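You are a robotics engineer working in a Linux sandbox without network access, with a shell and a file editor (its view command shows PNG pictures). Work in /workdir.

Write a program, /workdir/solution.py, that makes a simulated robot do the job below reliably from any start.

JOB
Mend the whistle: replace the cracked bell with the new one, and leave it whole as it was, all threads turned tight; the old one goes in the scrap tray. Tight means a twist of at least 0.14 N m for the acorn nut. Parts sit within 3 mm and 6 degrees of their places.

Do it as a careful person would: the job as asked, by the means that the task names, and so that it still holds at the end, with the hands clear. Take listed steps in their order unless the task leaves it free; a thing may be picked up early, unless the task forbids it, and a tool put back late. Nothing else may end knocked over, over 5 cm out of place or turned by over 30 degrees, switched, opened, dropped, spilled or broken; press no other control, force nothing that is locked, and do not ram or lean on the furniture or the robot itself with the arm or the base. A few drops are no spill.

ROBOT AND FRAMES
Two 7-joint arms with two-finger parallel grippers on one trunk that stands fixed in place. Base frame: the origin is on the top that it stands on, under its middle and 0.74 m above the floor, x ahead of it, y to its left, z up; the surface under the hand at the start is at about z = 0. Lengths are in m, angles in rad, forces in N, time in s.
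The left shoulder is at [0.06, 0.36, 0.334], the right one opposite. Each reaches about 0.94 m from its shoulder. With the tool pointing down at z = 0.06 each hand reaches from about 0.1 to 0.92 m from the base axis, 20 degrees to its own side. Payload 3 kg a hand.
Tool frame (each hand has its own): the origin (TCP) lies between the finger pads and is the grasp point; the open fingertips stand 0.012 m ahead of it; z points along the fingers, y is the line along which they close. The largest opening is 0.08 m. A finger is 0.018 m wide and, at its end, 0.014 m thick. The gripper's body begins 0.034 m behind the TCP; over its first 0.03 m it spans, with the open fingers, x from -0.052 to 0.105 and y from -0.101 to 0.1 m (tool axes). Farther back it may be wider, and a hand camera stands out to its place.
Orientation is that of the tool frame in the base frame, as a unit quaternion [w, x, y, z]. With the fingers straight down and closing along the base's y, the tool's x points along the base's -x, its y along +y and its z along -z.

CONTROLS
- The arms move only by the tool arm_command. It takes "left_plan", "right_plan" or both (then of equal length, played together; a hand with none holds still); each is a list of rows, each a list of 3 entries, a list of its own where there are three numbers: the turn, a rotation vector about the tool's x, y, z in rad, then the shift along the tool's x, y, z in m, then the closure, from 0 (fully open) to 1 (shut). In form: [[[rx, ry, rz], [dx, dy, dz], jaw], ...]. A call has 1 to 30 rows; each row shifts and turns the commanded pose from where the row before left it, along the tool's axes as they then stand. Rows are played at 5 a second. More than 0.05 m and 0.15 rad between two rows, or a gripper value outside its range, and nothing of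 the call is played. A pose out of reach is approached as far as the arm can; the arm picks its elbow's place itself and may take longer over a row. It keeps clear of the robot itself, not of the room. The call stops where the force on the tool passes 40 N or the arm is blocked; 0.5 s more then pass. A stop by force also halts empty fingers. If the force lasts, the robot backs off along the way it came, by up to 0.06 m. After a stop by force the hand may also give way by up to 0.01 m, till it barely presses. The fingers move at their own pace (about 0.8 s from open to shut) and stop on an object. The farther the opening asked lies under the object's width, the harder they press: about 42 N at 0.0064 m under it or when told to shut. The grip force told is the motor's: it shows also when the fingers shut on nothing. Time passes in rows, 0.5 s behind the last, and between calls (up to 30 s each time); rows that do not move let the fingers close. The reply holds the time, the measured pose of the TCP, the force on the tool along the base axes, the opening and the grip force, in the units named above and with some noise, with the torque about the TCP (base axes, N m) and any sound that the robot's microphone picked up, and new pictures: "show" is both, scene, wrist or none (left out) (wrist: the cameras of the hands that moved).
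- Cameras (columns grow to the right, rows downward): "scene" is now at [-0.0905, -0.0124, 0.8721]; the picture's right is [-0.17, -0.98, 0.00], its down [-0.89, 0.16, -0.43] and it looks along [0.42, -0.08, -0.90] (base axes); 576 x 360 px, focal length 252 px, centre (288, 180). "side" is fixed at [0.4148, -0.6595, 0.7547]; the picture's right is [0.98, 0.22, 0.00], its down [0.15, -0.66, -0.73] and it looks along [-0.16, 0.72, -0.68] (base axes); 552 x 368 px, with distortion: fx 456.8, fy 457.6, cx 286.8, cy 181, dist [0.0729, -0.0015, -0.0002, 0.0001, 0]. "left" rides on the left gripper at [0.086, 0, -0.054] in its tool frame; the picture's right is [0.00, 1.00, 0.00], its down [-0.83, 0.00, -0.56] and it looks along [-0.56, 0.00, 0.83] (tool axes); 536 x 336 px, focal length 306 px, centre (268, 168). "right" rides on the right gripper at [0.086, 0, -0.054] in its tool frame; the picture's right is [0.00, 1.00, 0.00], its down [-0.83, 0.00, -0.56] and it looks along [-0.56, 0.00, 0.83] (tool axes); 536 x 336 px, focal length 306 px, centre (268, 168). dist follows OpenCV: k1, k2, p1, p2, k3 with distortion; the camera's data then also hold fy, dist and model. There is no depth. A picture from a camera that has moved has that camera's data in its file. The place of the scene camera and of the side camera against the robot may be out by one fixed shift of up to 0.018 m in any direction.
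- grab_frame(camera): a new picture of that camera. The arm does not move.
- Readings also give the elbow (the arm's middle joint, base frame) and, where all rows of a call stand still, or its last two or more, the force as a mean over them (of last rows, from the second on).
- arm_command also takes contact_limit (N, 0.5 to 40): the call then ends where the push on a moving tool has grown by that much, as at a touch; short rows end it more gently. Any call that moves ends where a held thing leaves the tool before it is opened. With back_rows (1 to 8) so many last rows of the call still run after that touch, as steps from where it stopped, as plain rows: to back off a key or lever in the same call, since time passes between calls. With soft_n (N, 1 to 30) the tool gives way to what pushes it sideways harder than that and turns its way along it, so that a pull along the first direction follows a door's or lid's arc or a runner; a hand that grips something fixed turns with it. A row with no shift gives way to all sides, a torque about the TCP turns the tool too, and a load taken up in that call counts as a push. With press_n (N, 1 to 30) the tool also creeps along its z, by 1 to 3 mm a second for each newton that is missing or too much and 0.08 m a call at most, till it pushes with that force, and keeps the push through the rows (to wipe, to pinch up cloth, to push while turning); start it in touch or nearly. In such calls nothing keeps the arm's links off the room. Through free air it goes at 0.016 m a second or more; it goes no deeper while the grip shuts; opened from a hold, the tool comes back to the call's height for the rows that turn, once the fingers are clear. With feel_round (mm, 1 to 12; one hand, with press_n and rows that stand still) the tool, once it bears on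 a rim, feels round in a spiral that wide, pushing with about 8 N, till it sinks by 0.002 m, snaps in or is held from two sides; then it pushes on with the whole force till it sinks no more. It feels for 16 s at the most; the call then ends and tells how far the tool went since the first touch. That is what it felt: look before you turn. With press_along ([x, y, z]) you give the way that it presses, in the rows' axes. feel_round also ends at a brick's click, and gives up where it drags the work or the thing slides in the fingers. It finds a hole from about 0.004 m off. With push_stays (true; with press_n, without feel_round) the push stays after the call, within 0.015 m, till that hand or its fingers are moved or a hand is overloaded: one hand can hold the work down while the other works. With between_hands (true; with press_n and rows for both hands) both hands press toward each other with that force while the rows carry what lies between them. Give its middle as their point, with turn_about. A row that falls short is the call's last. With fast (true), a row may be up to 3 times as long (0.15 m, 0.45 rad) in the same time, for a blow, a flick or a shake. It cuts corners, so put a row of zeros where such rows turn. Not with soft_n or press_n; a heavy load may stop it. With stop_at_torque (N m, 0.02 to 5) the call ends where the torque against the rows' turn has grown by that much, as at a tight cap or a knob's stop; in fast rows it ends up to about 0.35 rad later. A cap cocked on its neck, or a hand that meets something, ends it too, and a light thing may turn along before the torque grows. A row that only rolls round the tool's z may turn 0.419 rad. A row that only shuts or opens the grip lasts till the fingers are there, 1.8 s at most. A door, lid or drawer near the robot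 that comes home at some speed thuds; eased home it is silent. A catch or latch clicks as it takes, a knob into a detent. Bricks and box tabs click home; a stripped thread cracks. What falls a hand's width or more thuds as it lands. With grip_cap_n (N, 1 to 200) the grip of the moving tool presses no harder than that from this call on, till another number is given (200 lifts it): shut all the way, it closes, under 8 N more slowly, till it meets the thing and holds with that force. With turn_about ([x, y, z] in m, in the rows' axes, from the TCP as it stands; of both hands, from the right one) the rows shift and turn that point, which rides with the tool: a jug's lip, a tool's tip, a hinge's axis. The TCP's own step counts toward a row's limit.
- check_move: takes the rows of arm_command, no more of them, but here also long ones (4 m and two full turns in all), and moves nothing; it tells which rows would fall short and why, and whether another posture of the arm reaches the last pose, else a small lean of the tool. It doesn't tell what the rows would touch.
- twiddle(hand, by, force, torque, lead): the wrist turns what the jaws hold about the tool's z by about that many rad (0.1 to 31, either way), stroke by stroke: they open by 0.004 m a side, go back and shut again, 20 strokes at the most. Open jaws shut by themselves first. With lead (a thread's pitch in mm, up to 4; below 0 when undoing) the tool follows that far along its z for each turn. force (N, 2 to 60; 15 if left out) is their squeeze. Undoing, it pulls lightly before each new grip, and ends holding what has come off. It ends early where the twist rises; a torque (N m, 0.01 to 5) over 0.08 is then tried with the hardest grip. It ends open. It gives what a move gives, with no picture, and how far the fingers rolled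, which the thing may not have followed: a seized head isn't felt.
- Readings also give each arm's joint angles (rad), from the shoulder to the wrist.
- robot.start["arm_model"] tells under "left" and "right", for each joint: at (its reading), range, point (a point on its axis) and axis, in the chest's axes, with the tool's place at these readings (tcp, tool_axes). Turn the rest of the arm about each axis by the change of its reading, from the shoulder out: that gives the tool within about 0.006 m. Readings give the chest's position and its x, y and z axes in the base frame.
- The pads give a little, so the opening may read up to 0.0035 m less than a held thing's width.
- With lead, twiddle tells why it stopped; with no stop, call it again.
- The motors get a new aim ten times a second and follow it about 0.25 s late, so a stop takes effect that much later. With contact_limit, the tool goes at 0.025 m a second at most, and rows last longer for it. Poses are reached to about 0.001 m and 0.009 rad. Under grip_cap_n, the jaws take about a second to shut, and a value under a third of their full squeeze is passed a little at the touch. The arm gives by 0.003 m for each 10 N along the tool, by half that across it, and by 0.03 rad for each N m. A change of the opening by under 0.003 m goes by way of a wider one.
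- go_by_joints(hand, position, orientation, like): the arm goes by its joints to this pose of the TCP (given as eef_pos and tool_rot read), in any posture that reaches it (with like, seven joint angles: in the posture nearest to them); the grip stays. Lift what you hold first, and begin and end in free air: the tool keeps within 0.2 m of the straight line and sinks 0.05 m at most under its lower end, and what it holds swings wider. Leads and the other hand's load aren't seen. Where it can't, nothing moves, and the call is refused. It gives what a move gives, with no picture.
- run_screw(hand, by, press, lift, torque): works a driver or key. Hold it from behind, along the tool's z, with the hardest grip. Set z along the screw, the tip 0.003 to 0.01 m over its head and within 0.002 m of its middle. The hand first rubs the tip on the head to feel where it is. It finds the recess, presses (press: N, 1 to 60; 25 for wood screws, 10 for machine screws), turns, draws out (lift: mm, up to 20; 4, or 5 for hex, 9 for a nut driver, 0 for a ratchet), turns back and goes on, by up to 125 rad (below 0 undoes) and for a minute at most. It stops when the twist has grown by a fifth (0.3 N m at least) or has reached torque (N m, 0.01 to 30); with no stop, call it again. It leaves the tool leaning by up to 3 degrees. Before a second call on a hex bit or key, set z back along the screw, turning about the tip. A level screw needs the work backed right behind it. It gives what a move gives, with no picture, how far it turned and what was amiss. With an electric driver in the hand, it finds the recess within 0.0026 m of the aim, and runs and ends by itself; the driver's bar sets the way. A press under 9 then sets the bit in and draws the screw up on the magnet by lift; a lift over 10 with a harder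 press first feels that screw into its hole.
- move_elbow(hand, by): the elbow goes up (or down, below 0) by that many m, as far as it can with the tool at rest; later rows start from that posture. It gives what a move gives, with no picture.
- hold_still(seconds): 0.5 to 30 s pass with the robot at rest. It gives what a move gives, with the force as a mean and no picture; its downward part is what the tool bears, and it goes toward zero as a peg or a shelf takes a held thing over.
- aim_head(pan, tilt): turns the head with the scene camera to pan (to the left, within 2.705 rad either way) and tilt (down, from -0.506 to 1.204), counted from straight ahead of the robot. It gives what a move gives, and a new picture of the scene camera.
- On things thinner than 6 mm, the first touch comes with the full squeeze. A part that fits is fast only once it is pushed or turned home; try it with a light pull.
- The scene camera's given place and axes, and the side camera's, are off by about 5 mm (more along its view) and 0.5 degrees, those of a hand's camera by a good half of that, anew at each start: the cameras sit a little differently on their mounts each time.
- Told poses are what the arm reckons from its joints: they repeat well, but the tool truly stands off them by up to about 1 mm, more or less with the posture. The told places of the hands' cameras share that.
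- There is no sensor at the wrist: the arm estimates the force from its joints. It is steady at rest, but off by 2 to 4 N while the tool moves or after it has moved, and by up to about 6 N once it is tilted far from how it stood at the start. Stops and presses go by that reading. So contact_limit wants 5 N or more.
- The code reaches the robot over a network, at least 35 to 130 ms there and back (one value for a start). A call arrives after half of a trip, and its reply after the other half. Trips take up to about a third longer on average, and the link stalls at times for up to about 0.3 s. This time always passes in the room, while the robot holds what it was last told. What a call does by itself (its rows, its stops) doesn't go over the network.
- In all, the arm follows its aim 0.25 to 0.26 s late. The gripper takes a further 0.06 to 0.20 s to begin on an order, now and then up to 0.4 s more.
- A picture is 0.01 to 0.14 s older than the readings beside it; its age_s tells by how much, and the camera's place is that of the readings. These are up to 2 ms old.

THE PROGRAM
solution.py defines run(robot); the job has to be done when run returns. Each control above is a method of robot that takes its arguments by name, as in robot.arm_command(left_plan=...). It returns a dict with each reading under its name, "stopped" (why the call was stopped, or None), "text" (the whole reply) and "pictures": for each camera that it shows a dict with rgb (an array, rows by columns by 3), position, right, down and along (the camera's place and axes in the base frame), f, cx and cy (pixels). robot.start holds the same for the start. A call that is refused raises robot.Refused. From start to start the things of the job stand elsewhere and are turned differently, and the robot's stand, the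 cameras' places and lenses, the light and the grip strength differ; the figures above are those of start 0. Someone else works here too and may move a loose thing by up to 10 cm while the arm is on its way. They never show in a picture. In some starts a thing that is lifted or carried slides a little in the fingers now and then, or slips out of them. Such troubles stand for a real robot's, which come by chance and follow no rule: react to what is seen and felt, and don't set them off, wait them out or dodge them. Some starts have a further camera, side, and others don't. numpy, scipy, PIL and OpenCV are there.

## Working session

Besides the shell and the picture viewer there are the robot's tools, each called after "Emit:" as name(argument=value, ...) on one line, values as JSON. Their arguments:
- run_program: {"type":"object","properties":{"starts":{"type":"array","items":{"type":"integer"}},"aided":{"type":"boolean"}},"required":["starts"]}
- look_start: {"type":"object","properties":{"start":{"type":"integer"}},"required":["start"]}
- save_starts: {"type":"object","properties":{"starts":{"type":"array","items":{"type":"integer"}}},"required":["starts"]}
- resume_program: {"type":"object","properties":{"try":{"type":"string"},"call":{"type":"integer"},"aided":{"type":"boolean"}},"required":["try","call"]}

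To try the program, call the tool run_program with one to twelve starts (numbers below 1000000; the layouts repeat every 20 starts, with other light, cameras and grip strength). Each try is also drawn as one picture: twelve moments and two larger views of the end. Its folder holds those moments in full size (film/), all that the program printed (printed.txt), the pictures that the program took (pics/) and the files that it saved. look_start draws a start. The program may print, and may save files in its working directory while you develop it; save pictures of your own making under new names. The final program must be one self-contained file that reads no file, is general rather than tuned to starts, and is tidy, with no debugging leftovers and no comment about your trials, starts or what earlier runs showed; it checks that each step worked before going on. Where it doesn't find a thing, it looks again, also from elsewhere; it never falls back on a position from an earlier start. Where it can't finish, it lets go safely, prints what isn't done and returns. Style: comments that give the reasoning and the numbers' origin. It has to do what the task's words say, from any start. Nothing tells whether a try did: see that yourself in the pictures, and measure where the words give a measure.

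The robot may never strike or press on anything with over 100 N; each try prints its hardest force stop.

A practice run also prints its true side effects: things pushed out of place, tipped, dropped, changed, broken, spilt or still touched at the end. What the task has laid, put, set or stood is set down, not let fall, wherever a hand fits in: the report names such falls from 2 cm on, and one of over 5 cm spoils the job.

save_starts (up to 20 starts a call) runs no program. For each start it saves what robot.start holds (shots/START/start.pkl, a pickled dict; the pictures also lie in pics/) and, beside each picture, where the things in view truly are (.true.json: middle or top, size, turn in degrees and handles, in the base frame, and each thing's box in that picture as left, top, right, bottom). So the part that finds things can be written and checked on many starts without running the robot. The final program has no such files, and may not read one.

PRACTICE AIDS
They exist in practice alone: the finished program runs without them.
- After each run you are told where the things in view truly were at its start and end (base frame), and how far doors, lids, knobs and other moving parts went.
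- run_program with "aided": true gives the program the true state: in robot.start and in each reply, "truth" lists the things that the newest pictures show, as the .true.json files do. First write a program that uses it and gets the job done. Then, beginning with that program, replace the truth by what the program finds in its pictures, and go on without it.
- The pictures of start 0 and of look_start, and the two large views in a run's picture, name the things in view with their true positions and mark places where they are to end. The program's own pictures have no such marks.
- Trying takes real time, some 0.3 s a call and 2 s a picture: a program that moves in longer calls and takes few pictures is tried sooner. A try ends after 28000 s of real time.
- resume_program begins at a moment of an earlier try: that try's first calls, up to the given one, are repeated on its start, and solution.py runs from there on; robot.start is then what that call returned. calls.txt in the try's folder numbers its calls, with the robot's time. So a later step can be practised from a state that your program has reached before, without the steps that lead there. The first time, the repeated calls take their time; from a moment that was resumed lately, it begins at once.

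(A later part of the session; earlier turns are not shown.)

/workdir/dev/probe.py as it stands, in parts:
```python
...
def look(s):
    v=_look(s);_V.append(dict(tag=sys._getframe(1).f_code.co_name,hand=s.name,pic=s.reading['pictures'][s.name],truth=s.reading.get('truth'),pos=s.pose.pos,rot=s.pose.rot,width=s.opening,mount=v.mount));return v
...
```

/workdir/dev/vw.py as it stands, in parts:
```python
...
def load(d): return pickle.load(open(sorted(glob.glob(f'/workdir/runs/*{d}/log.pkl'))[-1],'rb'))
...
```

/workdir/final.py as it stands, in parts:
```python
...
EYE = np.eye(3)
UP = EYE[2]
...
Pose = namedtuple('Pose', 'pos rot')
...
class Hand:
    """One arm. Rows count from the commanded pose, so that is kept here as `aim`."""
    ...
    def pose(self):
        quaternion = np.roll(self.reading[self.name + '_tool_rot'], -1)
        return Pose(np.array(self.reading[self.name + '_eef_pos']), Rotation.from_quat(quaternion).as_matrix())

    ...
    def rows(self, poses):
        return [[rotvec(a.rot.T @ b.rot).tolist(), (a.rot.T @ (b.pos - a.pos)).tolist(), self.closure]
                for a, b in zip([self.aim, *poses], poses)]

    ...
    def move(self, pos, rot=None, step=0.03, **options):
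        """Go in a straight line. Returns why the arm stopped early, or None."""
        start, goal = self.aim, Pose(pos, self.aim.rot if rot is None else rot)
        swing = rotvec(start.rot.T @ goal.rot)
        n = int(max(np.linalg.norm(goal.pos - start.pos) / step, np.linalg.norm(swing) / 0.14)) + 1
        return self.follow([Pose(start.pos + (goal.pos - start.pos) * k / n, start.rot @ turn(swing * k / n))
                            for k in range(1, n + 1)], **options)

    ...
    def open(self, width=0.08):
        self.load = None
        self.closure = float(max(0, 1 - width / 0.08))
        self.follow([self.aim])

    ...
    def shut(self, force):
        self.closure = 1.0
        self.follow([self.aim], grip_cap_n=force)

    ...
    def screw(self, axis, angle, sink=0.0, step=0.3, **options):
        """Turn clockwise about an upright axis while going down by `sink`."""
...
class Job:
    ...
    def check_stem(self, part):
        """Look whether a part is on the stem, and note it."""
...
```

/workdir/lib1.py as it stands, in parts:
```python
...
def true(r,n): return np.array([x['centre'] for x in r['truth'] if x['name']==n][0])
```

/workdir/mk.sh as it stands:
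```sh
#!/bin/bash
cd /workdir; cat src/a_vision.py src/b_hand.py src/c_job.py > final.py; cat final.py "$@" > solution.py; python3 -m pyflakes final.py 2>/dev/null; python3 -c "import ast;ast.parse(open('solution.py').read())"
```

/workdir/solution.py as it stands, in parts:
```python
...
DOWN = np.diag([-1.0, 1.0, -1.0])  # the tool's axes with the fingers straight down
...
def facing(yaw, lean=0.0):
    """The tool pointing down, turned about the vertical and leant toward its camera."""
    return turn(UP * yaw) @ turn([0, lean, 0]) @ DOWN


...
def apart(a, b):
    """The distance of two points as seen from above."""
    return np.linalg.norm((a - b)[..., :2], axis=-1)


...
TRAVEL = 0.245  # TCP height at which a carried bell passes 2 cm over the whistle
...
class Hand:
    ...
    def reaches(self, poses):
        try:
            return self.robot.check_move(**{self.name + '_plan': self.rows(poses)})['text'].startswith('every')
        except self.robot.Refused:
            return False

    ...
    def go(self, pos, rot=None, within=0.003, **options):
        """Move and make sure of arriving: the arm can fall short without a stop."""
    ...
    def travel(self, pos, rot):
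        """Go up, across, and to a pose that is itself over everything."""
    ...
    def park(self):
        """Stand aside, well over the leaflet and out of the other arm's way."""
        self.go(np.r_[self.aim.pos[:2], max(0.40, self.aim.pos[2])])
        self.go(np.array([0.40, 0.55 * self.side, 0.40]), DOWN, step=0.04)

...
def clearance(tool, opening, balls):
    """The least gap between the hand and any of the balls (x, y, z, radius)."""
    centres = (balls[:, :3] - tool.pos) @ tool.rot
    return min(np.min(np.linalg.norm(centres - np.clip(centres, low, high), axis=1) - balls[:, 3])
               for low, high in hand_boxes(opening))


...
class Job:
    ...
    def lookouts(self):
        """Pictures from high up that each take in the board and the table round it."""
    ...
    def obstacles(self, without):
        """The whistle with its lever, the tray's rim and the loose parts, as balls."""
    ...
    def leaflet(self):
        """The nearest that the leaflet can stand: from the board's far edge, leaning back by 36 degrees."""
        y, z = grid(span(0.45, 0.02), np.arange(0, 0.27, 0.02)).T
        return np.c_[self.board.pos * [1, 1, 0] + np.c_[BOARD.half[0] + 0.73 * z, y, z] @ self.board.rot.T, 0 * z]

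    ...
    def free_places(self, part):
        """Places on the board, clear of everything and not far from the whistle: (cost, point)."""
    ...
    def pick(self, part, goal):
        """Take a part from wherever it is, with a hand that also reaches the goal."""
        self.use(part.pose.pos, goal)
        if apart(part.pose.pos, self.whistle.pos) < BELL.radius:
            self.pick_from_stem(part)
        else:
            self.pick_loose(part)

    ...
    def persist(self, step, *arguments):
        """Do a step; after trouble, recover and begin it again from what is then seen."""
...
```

Emit:
resume_program(try="021_start5", call=263, aided=true)

```text
start 5: the program ran to its end; ended at 356 s after 13 calls; force stops 0; side effects: wh cracked is still touched; wh cracked does not stay where it was left; picture: runs/022_start5/film.png
truly, at the start (base frame, m): new bell middle [0.349, 0.24, 0.036], turned 144.0 degrees; lock collar middle [0.36, 0.02, 0.147], turned -90.0 degrees; acorn nut middle [0.36, 0.02, 0.167], turned -90.0 degrees; cracked bell middle [0.36, 0.02, 0.116], turned -90.0 degrees; scrap tray top [0.35, -0.13, 0.013], turned 90.0 degrees; leaflet middle [0.585, 0.053, 0.133], turned -95.0 degrees
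truly, at the end (base frame, m): new bell middle [0.349, 0.24, 0.036], turned 144.0 degrees; lock collar middle [0.274, 0.17, 0.014], turned -66.0 degrees; acorn nut middle [0.462, -0.074, 0.009], turned -44.0 degrees; cracked bell middle [0.349, -0.139, 0.045], turned -89.0 degrees; scrap tray top [0.35, -0.13, 0.013], turned 90.0 degrees; scrap tray middle [0.35, -0.13, 0.023], turned -90.0 degrees; whistle body middle [0.362, 0.019, 0.085], turned -89.0 degrees; whistle board middle [0.35, 0.02, 0.005], turned -90.0 degrees; leaflet middle [0.585, 0.053, 0.133], turned -95.0 degrees
start open 41.7 tcp [ 349.6 -129.1   55.8] bell [0.35, -0.129, 0.041] -89.0 1 F [0.8, 1.0, -2.4] 17.7
open open 43.3 tcp [ 349.1 -128.9   55.7] bell [0.349, -0.129, 0.041] -89.0 3 F [0.5, 0.2, 0.1] 0.2
open open 46.3 tcp [ 349.1 -128.9   55.7] bell [0.349, -0.13, 0.041] -89.0 3 F [1.0, 0.7, -0.5] 0.1
open open 62.2 tcp [ 349.1 -128.8   55.7] bell [0.349, -0.138, 0.041] -89.0 3 F [1.1, 0.9, -0.3] 0.0
down3 open 62.3 tcp [ 349.5 -128.6   55.3] bell [0.349, -0.138, 0.041] -89.0 3 F [0.2, 0.1, 10.3] 0.6
up3 open 62.3 tcp [ 349.6 -128.6   55.6] bell [0.349, -0.138, 0.041] -89.0 3 F [0.9, 0.0, 1.2] 0.1
up5 open 62.3 tcp [ 349.  -128.9   59.8] bell [0.349, -0.139, 0.045] -89.0 3 F [0.2, 0.6, -2.6] 0.0
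t: 355.9
left_eef_pos: [0.4, 0.5498, 0.3996]
left_tool_rot: [0.0, 0.0, 1.0, 0.0]
left_force: [0.1, -0.1, 0.2]
left_moment: [-0.03, 0.05, 0.01]
left_grip_width: 0.0799
left_finger_force: 0.1
left_joint angles: [-0.157, -0.559, -0.297, 2.417, -0.162, 1.267, -0.361]
left_elbow: [-0.0433, 0.3678, 0.644]
right_eef_pos: [0.349, -0.1289, 0.0598]
right_tool_rot: [0.005, 0.001, 1.0, 0.001]
right_force: [0.2, 0.6, -2.6]
right_moment: [-0.02, 0.1, -0.06]
right_grip_width: 0.0623
right_finger_force: 0.0
right_joint angles: [-0.426, 0.34, 0.887, 2.726, -0.97, 0.321, 1.377]
right_elbow: [0.2271, -0.366, 0.6151]
right joints allow a turn about the tool's z of: [2.269, -5.236]
chest position: [0.0001, 0.0, 0.334]
chest axes: [[1.0, 0.0, 0.0], [0.0, 1.0, 0.0], [0.0, 0.0, 1.0]]
```

```bash
cd /workdir; cat > dev/x.py <<'E'

def run(robot):
    np.set_printoptions(precision=1,suppress=True)
    h=Hand(robot,'right');h.closure=1.0
    def st(tag):
        r=robot.grab_frame(camera='right');t={t['name']:t for t in r['truth']}['cracked bell']
        print(tag,'open %.1f'%(h.opening*1e3),'tcp',h.pose.pos*1e3,'bell',t['centre'],t['yaw'],t['tilt'],'F',h.reading['right_force'],h.reading['right_finger_force'])
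    held=h.opening
    h.open(held+0.004);st('open')
    h.move(h.aim.pos-UP*0.003);st('down3')
    for w in (held+0.008,0.062): h.open(w);st('open')
    h.move(h.aim.pos+UP*0.008);st('up8')
E
./mk.sh dev/x.py
```

```text
(no output)
```

Emit:
resume_program(try="021_start5", call=263, aided=true)

```text
start 5: the program ran to its end; ended at 356 s after 10 calls; force stops 0; side effects: wh cracked is still touched; wh cracked does not stay where it was left; picture: runs/023_start5/film.png
truly, at the start (base frame, m): new bell middle [0.349, 0.24, 0.036], turned 144.0 degrees; lock collar middle [0.36, 0.02, 0.147], turned -90.0 degrees; acorn nut middle [0.36, 0.02, 0.167], turned -90.0 degrees; cracked bell middle [0.36, 0.02, 0.116], turned -90.0 degrees; scrap tray top [0.35, -0.13, 0.013], turned 90.0 degrees; leaflet middle [0.585, 0.053, 0.133], turned -95.0 degrees
truly, at the end (base frame, m): new bell middle [0.349, 0.24, 0.036], turned 144.0 degrees; lock collar middle [0.274, 0.17, 0.014], turned -66.0 degrees; acorn nut middle [0.462, -0.074, 0.009], turned -44.0 degrees; cracked bell middle [0.349, -0.138, 0.045], turned -89.0 degrees; scrap tray top [0.35, -0.13, 0.013], turned 90.0 degrees; scrap tray middle [0.35, -0.13, 0.023], turned -90.0 degrees; whistle body middle [0.362, 0.019, 0.085], turned -89.0 degrees; whistle board middle [0.35, 0.02, 0.005], turned -90.0 degrees; leaflet middle [0.585, 0.053, 0.133], turned -95.0 degrees
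open open 45.6 tcp [ 349.7 -129.3   55.6] bell [0.35, -0.131, 0.041] -89.0 3 F [1.0, 0.6, -1.0] 0.2
down3 open 45.9 tcp [ 349.9 -128.6   55.4] bell [0.35, -0.13, 0.041] -89.0 2 F [-0.1, -0.5, 10.8] 0.9
open open 49.7 tcp [ 349.8 -128.5   55.3] bell [0.35, -0.132, 0.041] -89.0 3 F [1.0, 0.6, 0.0] 0.0
open open 61.6 tcp [ 349.8 -128.4   55.2] bell [0.35, -0.138, 0.041] -89.0 3 F [1.0, 0.6, -0.2] 0.0
up8 open 61.7 tcp [ 349.5 -128.8   60.2] bell [0.349, -0.138, 0.045] -89.0 3 F [-0.5, 0.9, -2.3] 0.1
```

```bash
cd /workdir; cat > dev/x.py <<'E'

def run(robot):
    np.set_printoptions(precision=1,suppress=True)
    h=Hand(robot,'right');h.closure=1.0
    def st(tag):
        r=robot.grab_frame(camera='right');t={t['name']:t for t in r['truth']}['cracked bell']
        print(tag,'open %.1f'%(h.opening*1e3),'tcp',h.pose.pos*1e3,'bell',t['centre'],t['yaw'],t['tilt'],'F',h.reading['right_force'],h.reading['right_finger_force'])
    held=h.opening;p=h.aim.pos
    h.open(0.062);st('open')
    h.shut(5);st('shut5');h.open(0.062);st('open')
    h.move(p-UP*0.003);st('down3')
    h.move(h.aim.pos-EYE[1]*0.004,step=0.001);st('side4')
    h.move(p-UP*0.003,step=0.001);st('back')
    h.screw(h.aim.pos,0.2,step=0.05);st('twist')
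    h.move(p-UP*0.006);st('down6')
    h.move(p+UP*0.005);st('up5')
E
./mk.sh dev/x.py
```

```text
(no output)
```

Emit:
resume_program(try="021_start5", call=263, aided=true)

```text
start 5: the program ran to its end; ended at 362 s after 18 calls; force stops 0; side effects: none; picture: runs/024_start5/film.png
truly, at the start (base frame, m): new bell middle [0.349, 0.24, 0.036], turned 144.0 degrees; lock collar middle [0.36, 0.02, 0.147], turned -90.0 degrees; acorn nut middle [0.36, 0.02, 0.167], turned -90.0 degrees; cracked bell middle [0.36, 0.02, 0.116], turned -90.0 degrees; scrap tray top [0.35, -0.13, 0.013], turned 90.0 degrees; leaflet middle [0.585, 0.053, 0.133], turned -95.0 degrees
truly, at the end (base frame, m): new bell middle [0.349, 0.24, 0.036], turned 144.0 degrees; lock collar middle [0.274, 0.17, 0.014], turned -66.0 degrees; acorn nut middle [0.462, -0.074, 0.009], turned -44.0 degrees; cracked bell middle [0.349, -0.138, 0.04], turned -100.0 degrees; scrap tray top [0.35, -0.13, 0.013], turned 90.0 degrees; scrap tray middle [0.35, -0.13, 0.023], turned -90.0 degrees; whistle body middle [0.362, 0.019, 0.085], turned -89.0 degrees; whistle board middle [0.35, 0.02, 0.005], turned -90.0 degrees; leaflet middle [0.585, 0.053, 0.133], turned -95.0 degrees
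open open 61.7 tcp [ 349.6 -129.1   55.7] bell [0.35, -0.138, 0.041] -89.0 3 F [0.9, 0.7, -1.8] 0.0
shut5 open 42.1 tcp [ 349.  -128.6   55.8] bell [0.349, -0.129, 0.04] -89.0 1 F [0.9, 0.7, 0.3] 3.5
open open 62.0 tcp [ 349.  -128.5   55.8] bell [0.349, -0.139, 0.04] -89.0 1 F [1.0, 0.7, 0.1] 0.0
down3 open 62.2 tcp [ 349.2 -128.1   55.5] bell [0.349, -0.138, 0.04] -89.0 1 F [-0.2, 0.3, 10.7] 0.1
side4 open 62.2 tcp [ 350.  -133.    55.1] bell [0.349, -0.141, 0.042] -89.0 6 F [-0.5, -0.2, 10.9] 0.6
back open 62.2 tcp [ 349.4 -128.4   55.4] bell [0.349, -0.138, 0.04] -89.0 1 F [-2.3, -0.6, 11.3] 0.1
twist open 62.2 tcp [ 351.6 -128.9   55.6] bell [0.349, -0.139, 0.04] -100.0 0 F [3.0, -0.3, 11.8] 0.0
down6 open 62.2 tcp [ 349.4 -128.8   49.2] bell [0.349, -0.138, 0.04] -100.0 0 F [0.4, 0.3, -0.7] 0.1
up5 open 62.2 tcp [ 349.2 -129.3   60. ] bell [0.349, -0.138, 0.04] -100.0 0 F [0.6, 0.6, -2.1] 0.1
```

```bash
cd /workdir; cat > dev/x.py <<'E'

def run(robot):
    np.set_printoptions(precision=2,suppress=True)
    h=Hand(robot,'right');h.closure=0.2
    def st(tag):
        t=h.reading['text'].split('\n');print(tag,h.pose.pos,h.reading['stopped'],h.reading['right_joint angles'],[l for l in t if not l.startswith(('left_','right_','chest','t:','truth'))][:4])
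    print(robot.check_move(right_plan=h.rows([Pose(h.aim.pos+UP*.03*k,h.aim.rot) for k in range(1,6)]))['text'][:900])
    p=h.aim.pos
    h.move(np.r_[p[:2],0.42]);st('up');h.aim=h.pose
    h.move(np.array([.26,.07,.245]));st('across');h.aim=h.pose
    h.move(np.array([.26,.07,.42]));st('up');h.aim=h.pose
    print(robot.start['arm_model'] if 'arm_model' in robot.start else '')
E
./mk.sh dev/x.py; python3 - <<'E'
import pickle,glob
s=pickle.load(open('/workdir/shots/0/start.pkl','rb'))
for j in s['arm_model']['right'].items(): print(j)
E
```

```text
('at', [0.07627, -0.08517, 0.07802, 1.97501, 0.00733, 1.25123, 0.15167])
('range', [[-2.86234, 2.86234], [-1.72788, 1.72788], [-2.86234, 2.86234], [0.10472, 3.03687], [-2.86234, 2.86234], [-0.57596, 3.12414], [-3.64774, 2.07694]])
('point', [[0.06, -0.36, 0.0], [0.06, -0.36, 0.0], [0.0332, -0.362, 0.3149], [0.1144, -0.3494, 0.3219], [0.5003, -0.2898, 0.2797], [0.5003, -0.2898, 0.2797], [0.5873, -0.2764, 0.1727]])
('axis', [[0.0, 0.0, 1.0], [-0.0763, 0.9971, 0.0], [-0.0848, -0.0065, 0.9964], [-0.1534, 0.9881, -0.0066], [0.9386, 0.1436, -0.3139], [-0.1511, 0.9885, 0.0004], [0.0002, 0.0004, -1.0]])
('slides', [False, False, False, False, False, False, False])
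('tcp', [0.5874, -0.2764, 0.0727])
('tool_axes', [[-1.0, 0.0, -0.0002], [0.0, 1.0, 0.0004], [0.0002, 0.0004, -1.0]])
```

Emit:
resume_program(try="021_start3", call=322)

```text
start 3: the program ran to its end; ended at 406 s after 4 calls; force stops 0; side effects: none; picture: runs/025_start3/film.png
truly, at the start (base frame, m): new bell middle [0.184, 0.168, 0.036], turned 73.0 degrees; lock collar middle [0.26, 0.07, 0.147], turned -90.0 degrees; acorn nut middle [0.26, 0.07, 0.167], turned -90.0 degrees; cracked bell middle [0.26, 0.07, 0.116], turned -90.0 degrees; scrap tray top [0.25, -0.08, 0.013], turned 90.0 degrees; leaflet middle [0.477, 0.027, 0.133], turned -93.0 degrees
truly, at the end (base frame, m): new bell middle [0.181, 0.162, 0.036], turned 77.0 degrees; lock collar middle [0.234, 0.281, 0.014], turned -55.0 degrees; acorn nut middle [0.292, 0.249, 0.024], turned -102.0 degrees; cracked bell middle [0.25, -0.084, 0.04], turned -88.0 degrees; scrap tray top [0.25, -0.08, 0.013], turned 90.0 degrees; whistle body middle [0.258, 0.067, 0.085], turned -88.0 degrees; leaflet middle [0.477, 0.027, 0.133], turned -93.0 degrees; whistle board middle [0.25, 0.07, 0.005], turned -90.0 degrees; scrap tray middle [0.25, -0.08, 0.023], turned -90.0 degrees
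right hand would fall short: row 1, 2, 3, 4, 5 (row 1: the arm would meet the other arm; short by 0.03 m and 0.0 rad; another posture of the arm reaches the last pose)
up [0.18 0.17 0.24] None [2.354, 0.164, -1.03, 2.203, 0.183, 0.857, 1.611] ['right hand out of reach, approached as far as the arm can: row 1 (row 1: the arm would meet the other arm; short by 0.029 m and 0.0 rad)', "right joints allow a turn about the tool's z of: [0.0, -0.698]"]
across [0.26 0.07 0.24] None [2.243, -0.223, -1.101, 2.429, -0.272, 0.826, 1.737] ["right joints allow a turn about the tool's z of: [0.349, -5.934]"]
up [0.26 0.07 0.42] None [2.14, -0.454, -0.855, 2.135, -0.351, 1.325, 1.826] ["right joints allow a turn about the tool's z of: [0.349, -5.934]"]
{'left': {'at': [-0.05725, -0.35832, 0.00524, 2.41571, -0.0007, 1.0842, -0.06091], 'range': [[-2.86234, 2.86234], [-1.72788, 1.72788], [-2.86234, 2.86234], [0.10472, 3.03687], [-2.86234, 2.86234], [-0.57596, 3.12414], [-3.64774, 2.07694]], 'point': [[0.06, 0.36, 0.0], [0.06, 0.36, 0.0], [-0.0506, 0.3537, 0.296], [0.0265, 0.3576, 0.3249], [0.404, 0.3776, 0.2182], [0.404, 0.3776, 0.2182], [0.4919, 0.3825, 0.1112]], 'axis': [[0.0, 0.0, -1.0], [-0.0572, 0.9984, 0.0], [0.3501, 0.0201, -0.9365], [-0.0524, 0.9986, 0.0018], [-0.8826, -0.0471, 0.4677], [-0.052, 0.9986, 0.0024], [0.0001, -0.0024, 1.0]], 'slides': [False, False, False, False, False, False, False], 'tcp': [0.4919, 0.3827, 0.0112], 'tool_axes': [[-1.0, 0.0089, 0.0002], [0.0089, 1.0, 0.0024], [-0.0001, 0.0024, -1.0]]}, 'right': {'at': [0.45605, -0.207, 0.10769, 2.04657, 0.02234, 1.29992, 0.55606], 'range': [[-2.86234, 2.86234], [-1.72788, 1.72788], [-2.86234, 2.86234], [0.10472, 3.03687], [-2.86234, 2.86234], [-0.57596, 3.12414], [-3.64774, 2.07694]], 'point': [[0.06, -0.36, 0.0], [0.06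, -0.36, 0.0], [0.0017, -0.3886, 0.3093], [0.0699, -0.3453, 0.3261], [0.402, -0.137, 0.3032], [0.402, -0.137, 0.3032], [0.4769, -0.0905, 0.1963]], 'axis': [[0.0, 0.0, 1.0], [-0.4405, 0.8978, 0.0], [-0.1844, -0.0905, 0.9787], [-0.5323, 0.8463, -0.0221], [0.8189, 0.5081, -0.2667], [-0.5274, 0.8496, -0.0005], [0.001, 0.0, -1.0]], 'slides': [False, False, False, False, False, False, False], 'tcp': [0.477, -0.0905, 0.0963], 'tool_axes': [[-1.0, 0.0005, -0.001], [0.0005, 1.0, 0.0], [0.001, 0.0, -1.0]]}}
```

```bash
cd /workdir; python3 - <<'E'
import cv2,glob,json,numpy as np
ims=[]
for s in (0,3,5,8,11,14):
    f=glob.glob(f'shots/{s}/pics/*scene.png')[0];ims.append(cv2.resize(cv2.imread(f),(480,300)))
for s in range(20):
    f=glob.glob(f'shots/{s}/pics/*side.png')
    if f and len(ims)<9: ims.append(cv2.resize(cv2.imread(f[0]),(480,300)))
cv2.imwrite('/tmp/a.png',np.vstack([np.hstack(ims[i:i+3]) for i in (0,3,6)]))
for s in range(20):
    T={}
    for f in glob.glob(f'shots/{s}/pics/*.true.json'):
        j=json.load(open(f));j=j if isinstance(j,list) else j.get('things',j)
        for t in j:
            if 'centre' in t: T[t['name']]=t
    l=T.get('leaflet');b=T.get('whistle board')
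    if l and b: print(s,np.round(np.array(l['centre'])-b['centre'],3),l['size'],l['yaw'],l.get('tilt'),l.get('foot_top_z'),b['yaw'],b['centre'],T.get('whistle body',{}).get('yaw'))
print(T.keys())
E
```

```text
0 [ 0.234 -0.102  0.128] [0.42, 0.193, 0.265] -88.0 0 [0.0, 0.265] -90.0 [0.35, 0.02, 0.005] -90.0
1 [ 0.237 -0.023  0.128] [0.42, 0.193, 0.265] -94.0 0 [0.0, 0.265] -90.0 [0.35, 0.12, 0.005] -90.0
4 [0.23  0.027 0.128] [0.42, 0.193, 0.265] -94.0 0 [0.0, 0.265] -90.0 [0.35, 0.02, 0.005] -90.0
6 [ 0.223 -0.126  0.128] [0.42, 0.193, 0.265] -87.0 0 [0.0, 0.265] -90.0 [0.35, -0.08, 0.005] -90.0
9 [0.232 0.065 0.128] [0.42, 0.193, 0.265] -90.0 0 [0.0, 0.265] -90.0 [0.3, -0.08, 0.005] -90.0
16 [ 0.267 -0.008  0.128] [0.42, 0.193, 0.265] -88.0 0 [0.0, 0.265] -90.0 [0.25, 0.07, 0.005] -90.0
19 [ 0.223 -0.075  0.128] [0.42, 0.193, 0.265] -88.0 0 [0.0, 0.265] -90.0 [0.35, 0.07, 0.005] -90.0
dict_keys(['new bell', 'lock collar', 'acorn nut', 'cracked bell', 'leaflet', 'whistle body', 'whistle board', 'scrap tray'])
```

View /tmp/a.png

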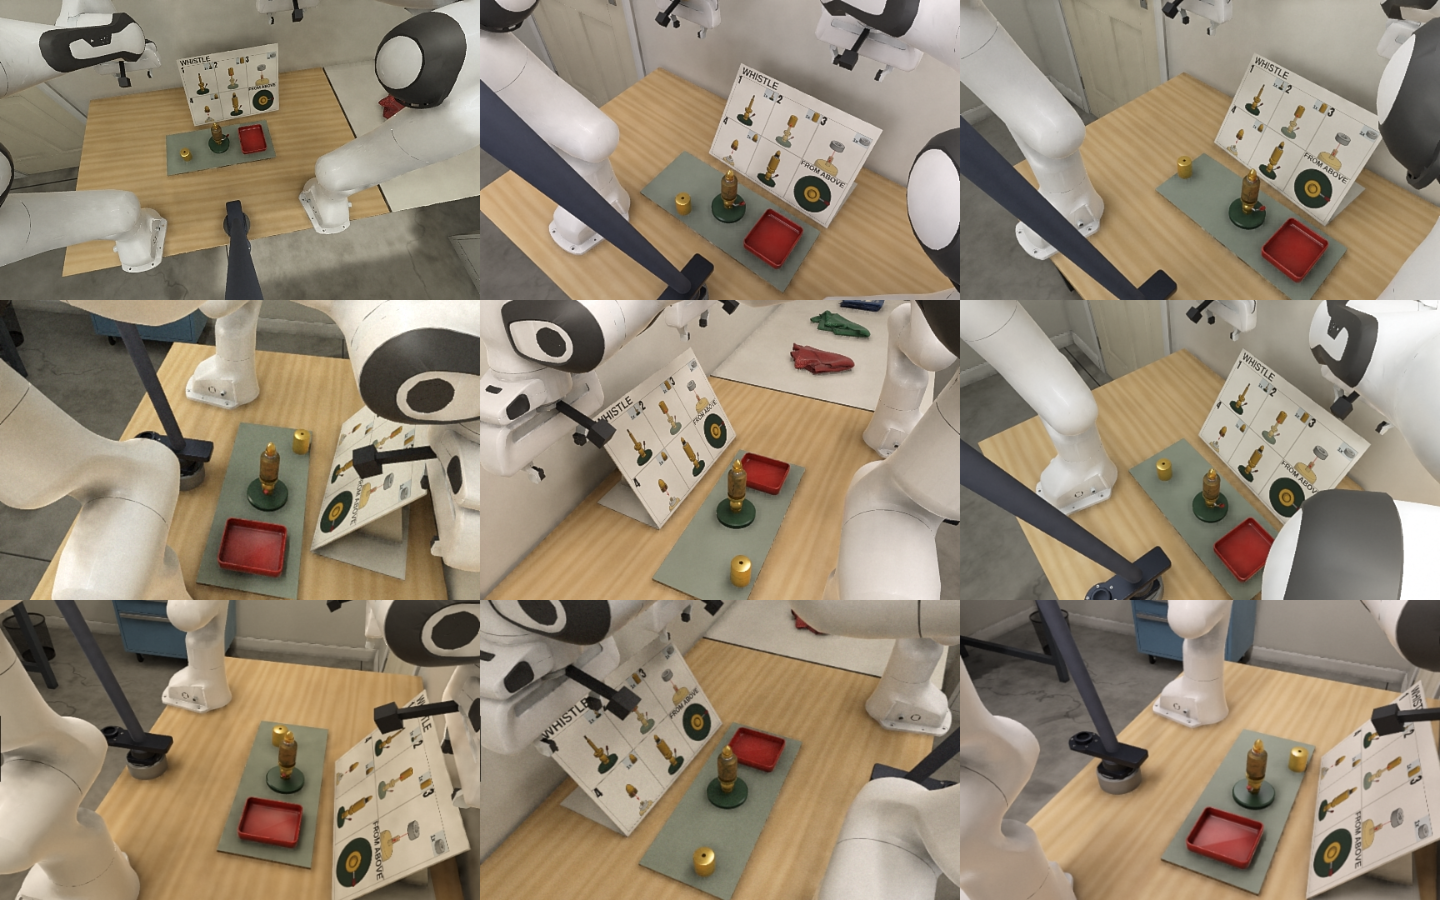

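```bash
cd /workdir; cat > dev/x.py <<'E'

def _run(robot):
    rng=np.random.default_rng(int(abs(robot.start['left_eef_pos'][0])*1e4))
    for pan in (1.3,-1.3): robot.aim_head(pan=pan,tilt=0.45)
    job=Job(robot);job.persist(job.survey)
    for part in (job.nut,job.collar,job.old,job.new):
      try:
        job.pick(part,job.whistle.pos);h=job.hand
        goal=job.whistle.pos if part is job.new else job.tray.pos if part is job.old else job.free_places(part)[0][1]
        a=h.aim.pos;b=np.r_[a[:2],TRAVEL];c=np.r_[goal[:2],TRAVEL]
        P=[*np.linspace(a,b,int((b-a)[2]/.03)+2)[1:],*np.linspace(b,c,int(apart(b,c)/.03)+2)[1:]]
        k=rng.integers(0,len(P));rot=h.aim.rot
        rows=h.rows([Pose(p,rot) for p in P])
        for r in rows[k:]: r[2]=0.25
        h.load=None;h.closure=.25;h.reading=robot.arm_command(**{h.name+'_plan':rows});h.aim=h.pose
        part.pose=None;robot.hold_still(seconds=5);h.open()
      except Trouble as t:
        print('trouble',t);h=job.hand;h.aim=h.pose;h.open();h.go(np.r_[h.aim.pos[:2],TRAVEL]);P=[h.aim.pos];k=0
        job.stack=[p for p in job.stack if p is not part];part.pose=None
      try:
        t=None;n0=len(_V)
        for v in job.lookouts():
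            t={t['name']:t for t in h.reading['truth']}.get(part.name)
            if t: break
        print(part.name,'from',(P[k]-job.whistle.pos)*1e3,'->',t and ((np.array(t['centre'])-job.whistle.pos*[1,1,0])*1e3,t['tilt']),'#',len(_V)-1)
        if not t: continue
        _V[-1]['part']=part.name;_V[-1]['state']=dict(whistle=job.whistle,board=job.board,tray=job.tray,stack=[p.name for p in job.stack])
        c=np.array(t['centre'])
        if c[2]<-0.01: continue
        for z in (0.21,0.12):
            for yaw in (-0.8*h.side-0.9,-0.8*h.side+0.9):
                T=Pose(np.r_[c[:2],z],facing(yaw))
                if z<.2 and min(clearance(T,.08,job.obstacles(part)),clearance(T,.08,job.leaflet()))<0.01: continue
                if c[0]>job.board.pos[0]+.16 or not h.reaches([T]): continue
                h.travel(np.r_[c[:2],TRAVEL],T.rot);h.go(*T);h.look();_V[-1]['close']=part.name;h.go(np.r_[c[:2],TRAVEL])
        if apart(c,job.whistle.pos)<.02 and c[2]>.08 and part is not job.new: print('on the stem');break
      except Trouble as t: print('trouble',t)
E
./mk.sh dev/probe.py dev/x.py; python3 - <<'E'
s=open('/workdir/solution.py').read()
s=s.replace("        self.go(np.array([0.40, 0.55 * self.side, 0.40]), DOWN, step=0.04)","        self.go(np.array([0.30, 0.88 * self.side, 0.40]), facing(self.side), step=0.04)")
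open('/workdir/solution.py','w').write(s)
E
```

```text
(no output)
```

Emit:
run_program(starts=[0,2,7,9,10,11,13,14,15,16], aided=true)

```text
start 0: the program crashed; ended at 273 s after 205 calls; force stops 0; side effects: none; picture: runs/026_start0/film.png
truly, at the start (base frame, m): new bell middle [0.321, 0.167, 0.036], turned 61.0 degrees; lock collar middle [0.36, 0.02, 0.147], turned -90.0 degrees; acorn nut middle [0.36, 0.02, 0.167], turned -90.0 degrees; cracked bell middle [0.36, 0.02, 0.116], turned -90.0 degrees; scrap tray top [0.35, -0.13, 0.013], turned 90.0 degrees; leaflet middle [0.584, -0.082, 0.133], turned -88.0 degrees; whistle body middle [0.36, 0.019, 0.085], turned -90.0 degrees; whistle board middle [0.35, 0.02, 0.005], turned -90.0 degrees
truly, at the end (base frame, m): new bell middle [0.321, 0.167, 0.036], turned 61.0 degrees; lock collar middle [0.358, 0.019, 0.148], turned -86.0 degrees; acorn nut middle [0.358, 0.019, 0.174], turned -14.0 degrees; cracked bell middle [0.358, 0.019, 0.116], turned -87.0 degrees; scrap tray top [0.35, -0.13, 0.013], turned 90.0 degrees; whistle body middle [0.358, 0.018, 0.085], turned -88.0 degrees; whistle board middle [0.35, 0.02, 0.005], turned -90.0 degrees; scrap tray middle [0.35, -0.13, 0.023], turned -90.0 degrees; leaflet middle [0.584, -0.082, 0.133], turned -88.0 degrees
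acorn nut from [  0.7   0.3 215.1] -> (array([  0.6,   0.9, 174. ]), 0) # 34
on the stem
Traceback (most recent call last):
  File "solution.py", line 1197, in run
    finally: pickle.dump(_V,open('log.pkl','wb'))
             ~~~~~~~~~~~^^^^^^^^^^^^^^^^^^^^^^^^^
_pickle.PicklingError: Can't pickle <class '<run_path>.Pose'>: import of module '<run_path>' failed

start 2: the program ran to its end; ended at 0 s after 1 calls; force stops 0; side effects: none; picture: runs/026_start2/film.png
truly, at the start (base frame, m): new bell middle [0.376, 0.206, 0.036], turned -106.0 degrees; lock collar middle [0.31, 0.07, 0.147], turned -90.0 degrees; acorn nut middle [0.31, 0.07, 0.167], turned -90.0 degrees; cracked bell middle [0.31, 0.07, 0.116], turned -90.0 degrees; scrap tray top [0.3, -0.08, 0.013], turned 90.0 degrees; leaflet middle [0.547, 0.078, 0.133], turned -82.0 degrees
truly, at the end (base frame, m): new bell middle [0.376, 0.206, 0.036], turned -106.0 degrees; lock collar middle [0.31, 0.07, 0.147], turned -90.0 degrees; acorn nut middle [0.31, 0.07, 0.167], turned -90.0 degrees; cracked bell middle [0.31, 0.07, 0.116], turned -90.0 degrees; scrap tray top [0.3, -0.08, 0.013], turned 90.0 degrees; leaflet middle [0.547, 0.078, 0.133], turned -82.0 degrees
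Traceback (most recent call last):
  File "solution.py", line 1195, in run
    try: _run(robot)
         ~~~~^^^^^^^
  File "solution.py", line 1201, in _run
    for pan in (1.3,-1.3): robot.aim_head(pan=pan,tilt=0.45)
                           ~~~~~~~~~~~~~~^^^^^^^^^^^^^^^^^^^
Refused: no such method

start 7: the program ran to its end; ended at 0 s after 1 calls; force stops 0; side effects: none; picture: runs/026_start7/film.png
truly, at the start (base frame, m): new bell middle [0.312, 0.233, 0.036], turned -141.0 degrees; lock collar middle [0.26, 0.07, 0.147], turned -90.0 degrees; acorn nut middle [0.26, 0.07, 0.167], turned -90.0 degrees; cracked bell middle [0.26, 0.07, 0.116], turned -90.0 degrees; scrap tray top [0.25, -0.08, 0.013], turned 90.0 degrees; leaflet middle [0.465, -0.009, 0.133], turned -90.0 degrees; whistle body middle [0.26, 0.069, 0.085], turned -90.0 degrees; scrap tray middle [0.25, -0.08, 0.023], turned -90.0 degrees
truly, at the end (base frame, m): new bell middle [0.312, 0.233, 0.036], turned -141.0 degrees; lock collar middle [0.26, 0.07, 0.147], turned -90.0 degrees; acorn nut middle [0.26, 0.07, 0.167], turned -90.0 degrees; cracked bell middle [0.26, 0.07, 0.116], turned -90.0 degrees; scrap tray top [0.25, -0.08, 0.013], turned 90.0 degrees; leaflet middle [0.465, -0.009, 0.133], turned -90.0 degrees; whistle body middle [0.26, 0.069, 0.085], turned -90.0 degrees; scrap tray middle [0.25, -0.08, 0.023], turned -90.0 degrees
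Traceback (most recent call last):
  File "solution.py", line 1195, in run
    try: _run(robot)
         ~~~~^^^^^^^
  File "solution.py", line 1201, in _run
    for pan in (1.3,-1.3): robot.aim_head(pan=pan,tilt=0.45)
                           ~~~~~~~~~~~~~~^^^^^^^^^^^^^^^^^^^
Refused: no such method

start 9: the program ran to its end; ended at 0 s after 1 calls; force stops 0; side effects: none; picture: runs/026_start9/film.png
truly, at the start (base frame, m): new bell middle [0.217, -0.017, 0.036], turned -102.0 degrees; lock collar middle [0.31, -0.08, 0.147], turned -90.0 degrees; acorn nut middle [0.31, -0.08, 0.167], turned -90.0 degrees; cracked bell middle [0.31, -0.08, 0.116], turned -90.0 degrees; scrap tray top [0.3, -0.23, 0.013], turned 90.0 degrees; leaflet middle [0.532, -0.015, 0.133], turned -90.0 degrees; whistle body middle [0.31, -0.081, 0.085], turned -90.0 degrees; scrap tray middle [0.3, -0.23, 0.023], turned -90.0 degrees; whistle board middle [0.3, -0.08, 0.005], turned -90.0 degrees
truly, at the end (base frame, m): new bell middle [0.217, -0.017, 0.036], turned -102.0 degrees; lock collar middle [0.31, -0.08, 0.147], turned -90.0 degrees; acorn nut middle [0.31, -0.08, 0.167], turned -90.0 degrees; cracked bell middle [0.31, -0.08, 0.116], turned -90.0 degrees; scrap tray top [0.3, -0.23, 0.013], turned 90.0 degrees; leaflet middle [0.532, -0.015, 0.133], turned -90.0 degrees; whistle body middle [0.31, -0.081, 0.085], turned -90.0 degrees; scrap tray middle [0.3, -0.23, 0.023], turned -90.0 degrees; whistle board middle [0.3, -0.08, 0.005], turned -90.0 degrees
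Traceback (most recent call last):
  File "solution.py", line 1195, in run
    try: _run(robot)
         ~~~~^^^^^^^
  File "solution.py", line 1201, in _run
    for pan in (1.3,-1.3): robot.aim_head(pan=pan,tilt=0.45)
                           ~~~~~~~~~~~~~~^^^^^^^^^^^^^^^^^^^
Refused: no such method

start 10: the program ran to its end; ended at 0 s after 1 calls; force stops 0; side effects: none; picture: runs/026_start10/film.png
truly, at the start (base frame, m): new bell middle [0.211, 0.24, 0.036], turned 125.0 degrees; lock collar middle [0.26, 0.07, 0.147], turned -90.0 degrees; acorn nut middle [0.26, 0.07, 0.167], turned -90.0 degrees; cracked bell middle [0.26, 0.07, 0.116], turned -90.0 degrees; scrap tray top [0.25, -0.08, 0.013], turned 90.0 degrees; leaflet middle [0.511, 0.142, 0.133], turned -91.0 degrees
truly, at the end (base frame, m): new bell middle [0.211, 0.24, 0.036], turned 125.0 degrees; lock collar middle [0.26, 0.07, 0.147], turned -90.0 degrees; acorn nut middle [0.26, 0.07, 0.167], turned -90.0 degrees; cracked bell middle [0.26, 0.07, 0.116], turned -90.0 degrees; scrap tray top [0.25, -0.08, 0.013], turned 90.0 degrees; leaflet middle [0.511, 0.142, 0.133], turned -91.0 degrees
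Traceback (most recent call last):
  File "solution.py", line 1195, in run
    try: _run(robot)
         ~~~~^^^^^^^
  File "solution.py", line 1201, in _run
    for pan in (1.3,-1.3): robot.aim_head(pan=pan,tilt=0.45)
                           ~~~~~~~~~~~~~~^^^^^^^^^^^^^^^^^^^
Refused: no such method

start 11: the program ran to its end; ended at 0 s after 1 calls; force stops 0; side effects: none; picture: runs/026_start11/film.png
truly, at the start (base frame, m): new bell middle [0.281, 0.283, 0.036], turned -159.0 degrees; lock collar middle [0.36, 0.12, 0.147], turned -90.0 degrees; acorn nut middle [0.36, 0.12, 0.167], turned -90.0 degrees; cracked bell middle [0.36, 0.12, 0.116], turned -90.0 degrees; scrap tray top [0.35, -0.03, 0.013], turned 90.0 degrees; leaflet middle [0.593, 0.022, 0.133], turned -93.0 degrees; scrap tray middle [0.35, -0.03, 0.023], turned -90.0 degrees; whistle body middle [0.36, 0.119, 0.085], turned -90.0 degrees
truly, at the end (base frame, m): new bell middle [0.281, 0.283, 0.036], turned -159.0 degrees; lock collar middle [0.36, 0.12, 0.147], turned -90.0 degrees; acorn nut middle [0.36, 0.12, 0.167], turned -90.0 degrees; cracked bell middle [0.36, 0.12, 0.116], turned -90.0 degrees; scrap tray top [0.35, -0.03, 0.013], turned 90.0 degrees; leaflet middle [0.593, 0.022, 0.133], turned -93.0 degrees; scrap tray middle [0.35, -0.03, 0.023], turned -90.0 degrees; whistle body middle [0.36, 0.119, 0.085], turned -90.0 degrees
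Traceback (most recent call last):
  File "solution.py", line 1195, in run
    try: _run(robot)
         ~~~~^^^^^^^
  File "solution.py", line 1201, in _run
    for pan in (1.3,-1.3): robot.aim_head(pan=pan,tilt=0.45)
                           ~~~~~~~~~~~~~~^^^^^^^^^^^^^^^^^^^
Refused: no such method

start 13: the program ran to its end; ended at 0 s after 1 calls; force stops 0; side effects: none; picture: runs/026_start13/film.png
truly, at the start (base frame, m): new bell middle [0.268, 0.256, 0.036], turned 159.0 degrees; lock collar middle [0.21, 0.07, 0.147], turned -90.0 degrees; acorn nut middle [0.21, 0.07, 0.167], turned -90.0 degrees; cracked bell middle [0.21, 0.07, 0.116], turned -90.0 degrees; leaflet middle [0.43, 0.178, 0.133], turned -93.0 degrees; whistle body middle [0.21, 0.069, 0.085], turned -90.0 degrees
truly, at the end (base frame, m): new bell middle [0.268, 0.256, 0.036], turned 159.0 degrees; lock collar middle [0.21, 0.07, 0.147], turned -90.0 degrees; acorn nut middle [0.21, 0.07, 0.167], turned -90.0 degrees; cracked bell middle [0.21, 0.07, 0.116], turned -90.0 degrees; leaflet middle [0.43, 0.178, 0.133], turned -93.0 degrees; whistle body middle [0.21, 0.069, 0.085], turned -90.0 degrees
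Traceback (most recent call last):
  File "solution.py", line 1195, in run
    try: _run(robot)
         ~~~~^^^^^^^
  File "solution.py", line 1201, in _run
    for pan in (1.3,-1.3): robot.aim_head(pan=pan,tilt=0.45)
                           ~~~~~~~~~~~~~~^^^^^^^^^^^^^^^^^^^
Refused: no such method

start 14: the program ran to its end; ended at 0 s after 1 calls; force stops 0; side effects: none; picture: runs/026_start14/film.png
truly, at the start (base frame, m): new bell middle [0.224, 0.23, 0.036], turned 146.0 degrees; lock collar middle [0.26, 0.07, 0.147], turned -90.0 degrees; acorn nut middle [0.26, 0.07, 0.167], turned -90.0 degrees; cracked bell middle [0.26, 0.07, 0.116], turned -90.0 degrees; scrap tray top [0.25, -0.08, 0.013], turned 90.0 degrees; leaflet middle [0.481, 0.079, 0.133], turned -93.0 degrees; scrap tray middle [0.25, -0.08, 0.023], turned -90.0 degrees; whistle body middle [0.26, 0.069, 0.085], turned -90.0 degrees
truly, at the end (base frame, m): new bell middle [0.224, 0.23, 0.036], turned 146.0 degrees; lock collar middle [0.26, 0.07, 0.147], turned -90.0 degrees; acorn nut middle [0.26, 0.07, 0.167], turned -90.0 degrees; cracked bell middle [0.26, 0.07, 0.116], turned -90.0 degrees; scrap tray top [0.25, -0.08, 0.013], turned 90.0 degrees; leaflet middle [0.481, 0.079, 0.133], turned -93.0 degrees; scrap tray middle [0.25, -0.08, 0.023], turned -90.0 degrees; whistle body middle [0.26, 0.069, 0.085], turned -90.0 degrees
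Traceback (most recent call last):
  File "solution.py", line 1195, in run
    try: _run(robot)
         ~~~~^^^^^^^
  File "solution.py", line 1201, in _run
    for pan in (1.3,-1.3): robot.aim_head(pan=pan,tilt=0.45)
                           ~~~~~~~~~~~~~~^^^^^^^^^^^^^^^^^^^
Refused: no such method

start 15: the program ran to its end; ended at 0 s after 1 calls; force stops 0; side effects: none; picture: runs/026_start15/film.png
truly, at the start (base frame, m): new bell middle [0.303, 0.24, 0.036], turned 79.0 degrees; lock collar middle [0.26, 0.07, 0.147], turned -90.0 degrees; acorn nut middle [0.26, 0.07, 0.167], turned -90.0 degrees; cracked bell middle [0.26, 0.07, 0.116], turned -90.0 degrees; scrap tray top [0.25, -0.08, 0.013], turned 90.0 degrees; leaflet middle [0.517, -0.037, 0.133], turned -91.0 degrees
truly, at the end (base frame, m): new bell middle [0.303, 0.24, 0.036], turned 79.0 degrees; lock collar middle [0.26, 0.07, 0.147], turned -90.0 degrees; acorn nut middle [0.26, 0.07, 0.167], turned -90.0 degrees; cracked bell middle [0.26, 0.07, 0.116], turned -90.0 degrees; scrap tray top [0.25, -0.08, 0.013], turned 90.0 degrees; leaflet middle [0.517, -0.037, 0.133], turned -91.0 degrees
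Traceback (most recent call last):
  File "solution.py", line 1195, in run
    try: _run(robot)
         ~~~~^^^^^^^
  File "solution.py", line 1201, in _run
    for pan in (1.3,-1.3): robot.aim_head(pan=pan,tilt=0.45)
                           ~~~~~~~~~~~~~~^^^^^^^^^^^^^^^^^^^
Refused: no such method

start 16: the program ran to its end; ended at 0 s after 1 calls; force stops 0; side effects: none; picture: runs/026_start16/film.png
truly, at the start (base frame, m): new bell middle [0.224, 0.187, 0.036], turned -13.0 degrees; lock collar middle [0.26, 0.07, 0.147], turned -90.0 degrees; acorn nut middle [0.26, 0.07, 0.167], turned -90.0 degrees; cracked bell middle [0.26, 0.07, 0.116], turned -90.0 degrees; scrap tray top [0.25, -0.08, 0.013], turned 90.0 degrees; leaflet middle [0.517, 0.062, 0.133], turned -88.0 degrees; scrap tray middle [0.25, -0.08, 0.023], turned -90.0 degrees; whistle body middle [0.26, 0.069, 0.085], turned -90.0 degrees; whistle board middle [0.25, 0.07, 0.005], turned -90.0 degrees
truly, at the end (base frame, m): new bell middle [0.224, 0.187, 0.036], turned -13.0 degrees; lock collar middle [0.26, 0.07, 0.147], turned -90.0 degrees; acorn nut middle [0.26, 0.07, 0.167], turned -90.0 degrees; cracked bell middle [0.26, 0.07, 0.116], turned -90.0 degrees; scrap tray top [0.25, -0.08, 0.013], turned 90.0 degrees; leaflet middle [0.517, 0.062, 0.133], turned -88.0 degrees; scrap tray middle [0.25, -0.08, 0.023], turned -90.0 degrees; whistle body middle [0.26, 0.069, 0.085], turned -90.0 degrees; whistle board middle [0.25, 0.07, 0.005], turned -90.0 degrees
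Traceback (most recent call last):
  File "solution.py", line 1195, in run
    try: _run(robot)
         ~~~~^^^^^^^
  File "solution.py", line 1201, in _run
    for pan in (1.3,-1.3): robot.aim_head(pan=pan,tilt=0.45)
                           ~~~~~~~~~~~~~~^^^^^^^^^^^^^^^^^^^
Refused: no such method
```

```bash
cd /workdir; ls runs/026_start0/pics | head -4; python3 - <<'E'
import cv2,glob,numpy as np
f=sorted(glob.glob('runs/026_start0/pics/*scene.png'));print(f)
cv2.imwrite('/tmp/a.png',np.hstack([cv2.imread(x) for x in f[-2:]]))
s=open('dev/x.py').read()
s=s.replace("    for pan in (1.3,-1.3): robot.aim_head(pan=pan,tilt=0.45)\n","")
s=s.replace("dict(whistle=job.whistle,board=job.board,tray=job.tray,","dict(whistle=tuple(job.whistle),board=tuple(job.board),tray=tuple(job.tray),")
s=s.replace("        if apart(c,job.whistle.pos)<.02 and c[2]>.08 and part is not job.new: print('on the stem');break\n","")
s=s.replace("    for part in (job.nut,job.collar,job.old,job.new):\n      try:\n","    todo=[job.nut,job.collar,job.old,job.new]\n    for _ in range(7):\n      if not todo: break\n      part=todo.pop(0)\n      try:\n")
s=s.replace("        if c[2]<-0.01: continue\n","        if c[2]<-0.01: continue\n        if apart(c,job.whistle.pos)<.008 and c[2]>.08 and job.check_stem(part): todo.insert(0,part);continue\n")
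open('dev/x.py','w').write(s)
E
sed -i 's/self.go(np.array(\[0.40, 0.55 \* self.side, 0.40\]), DOWN, step=0.04)/self.go(np.array([0.30, 0.88 * self.side, 0.40]), facing(self.side), step=0.04)/' src/b_hand.py; grep -n "0.88" src/b_hand.py; ./mk.sh dev/probe.py dev/x.py
```

```text
000_left.json
000_left.png
000_right.json
000_right.png
['runs/026_start0/pics/000_scene.png', 'runs/026_start0/pics/001_scene.png', 'runs/026_start0/pics/002_scene.png']
117:        self.go(np.array([0.30, 0.88 * self.side, 0.40]), facing(self.side), step=0.04)
```

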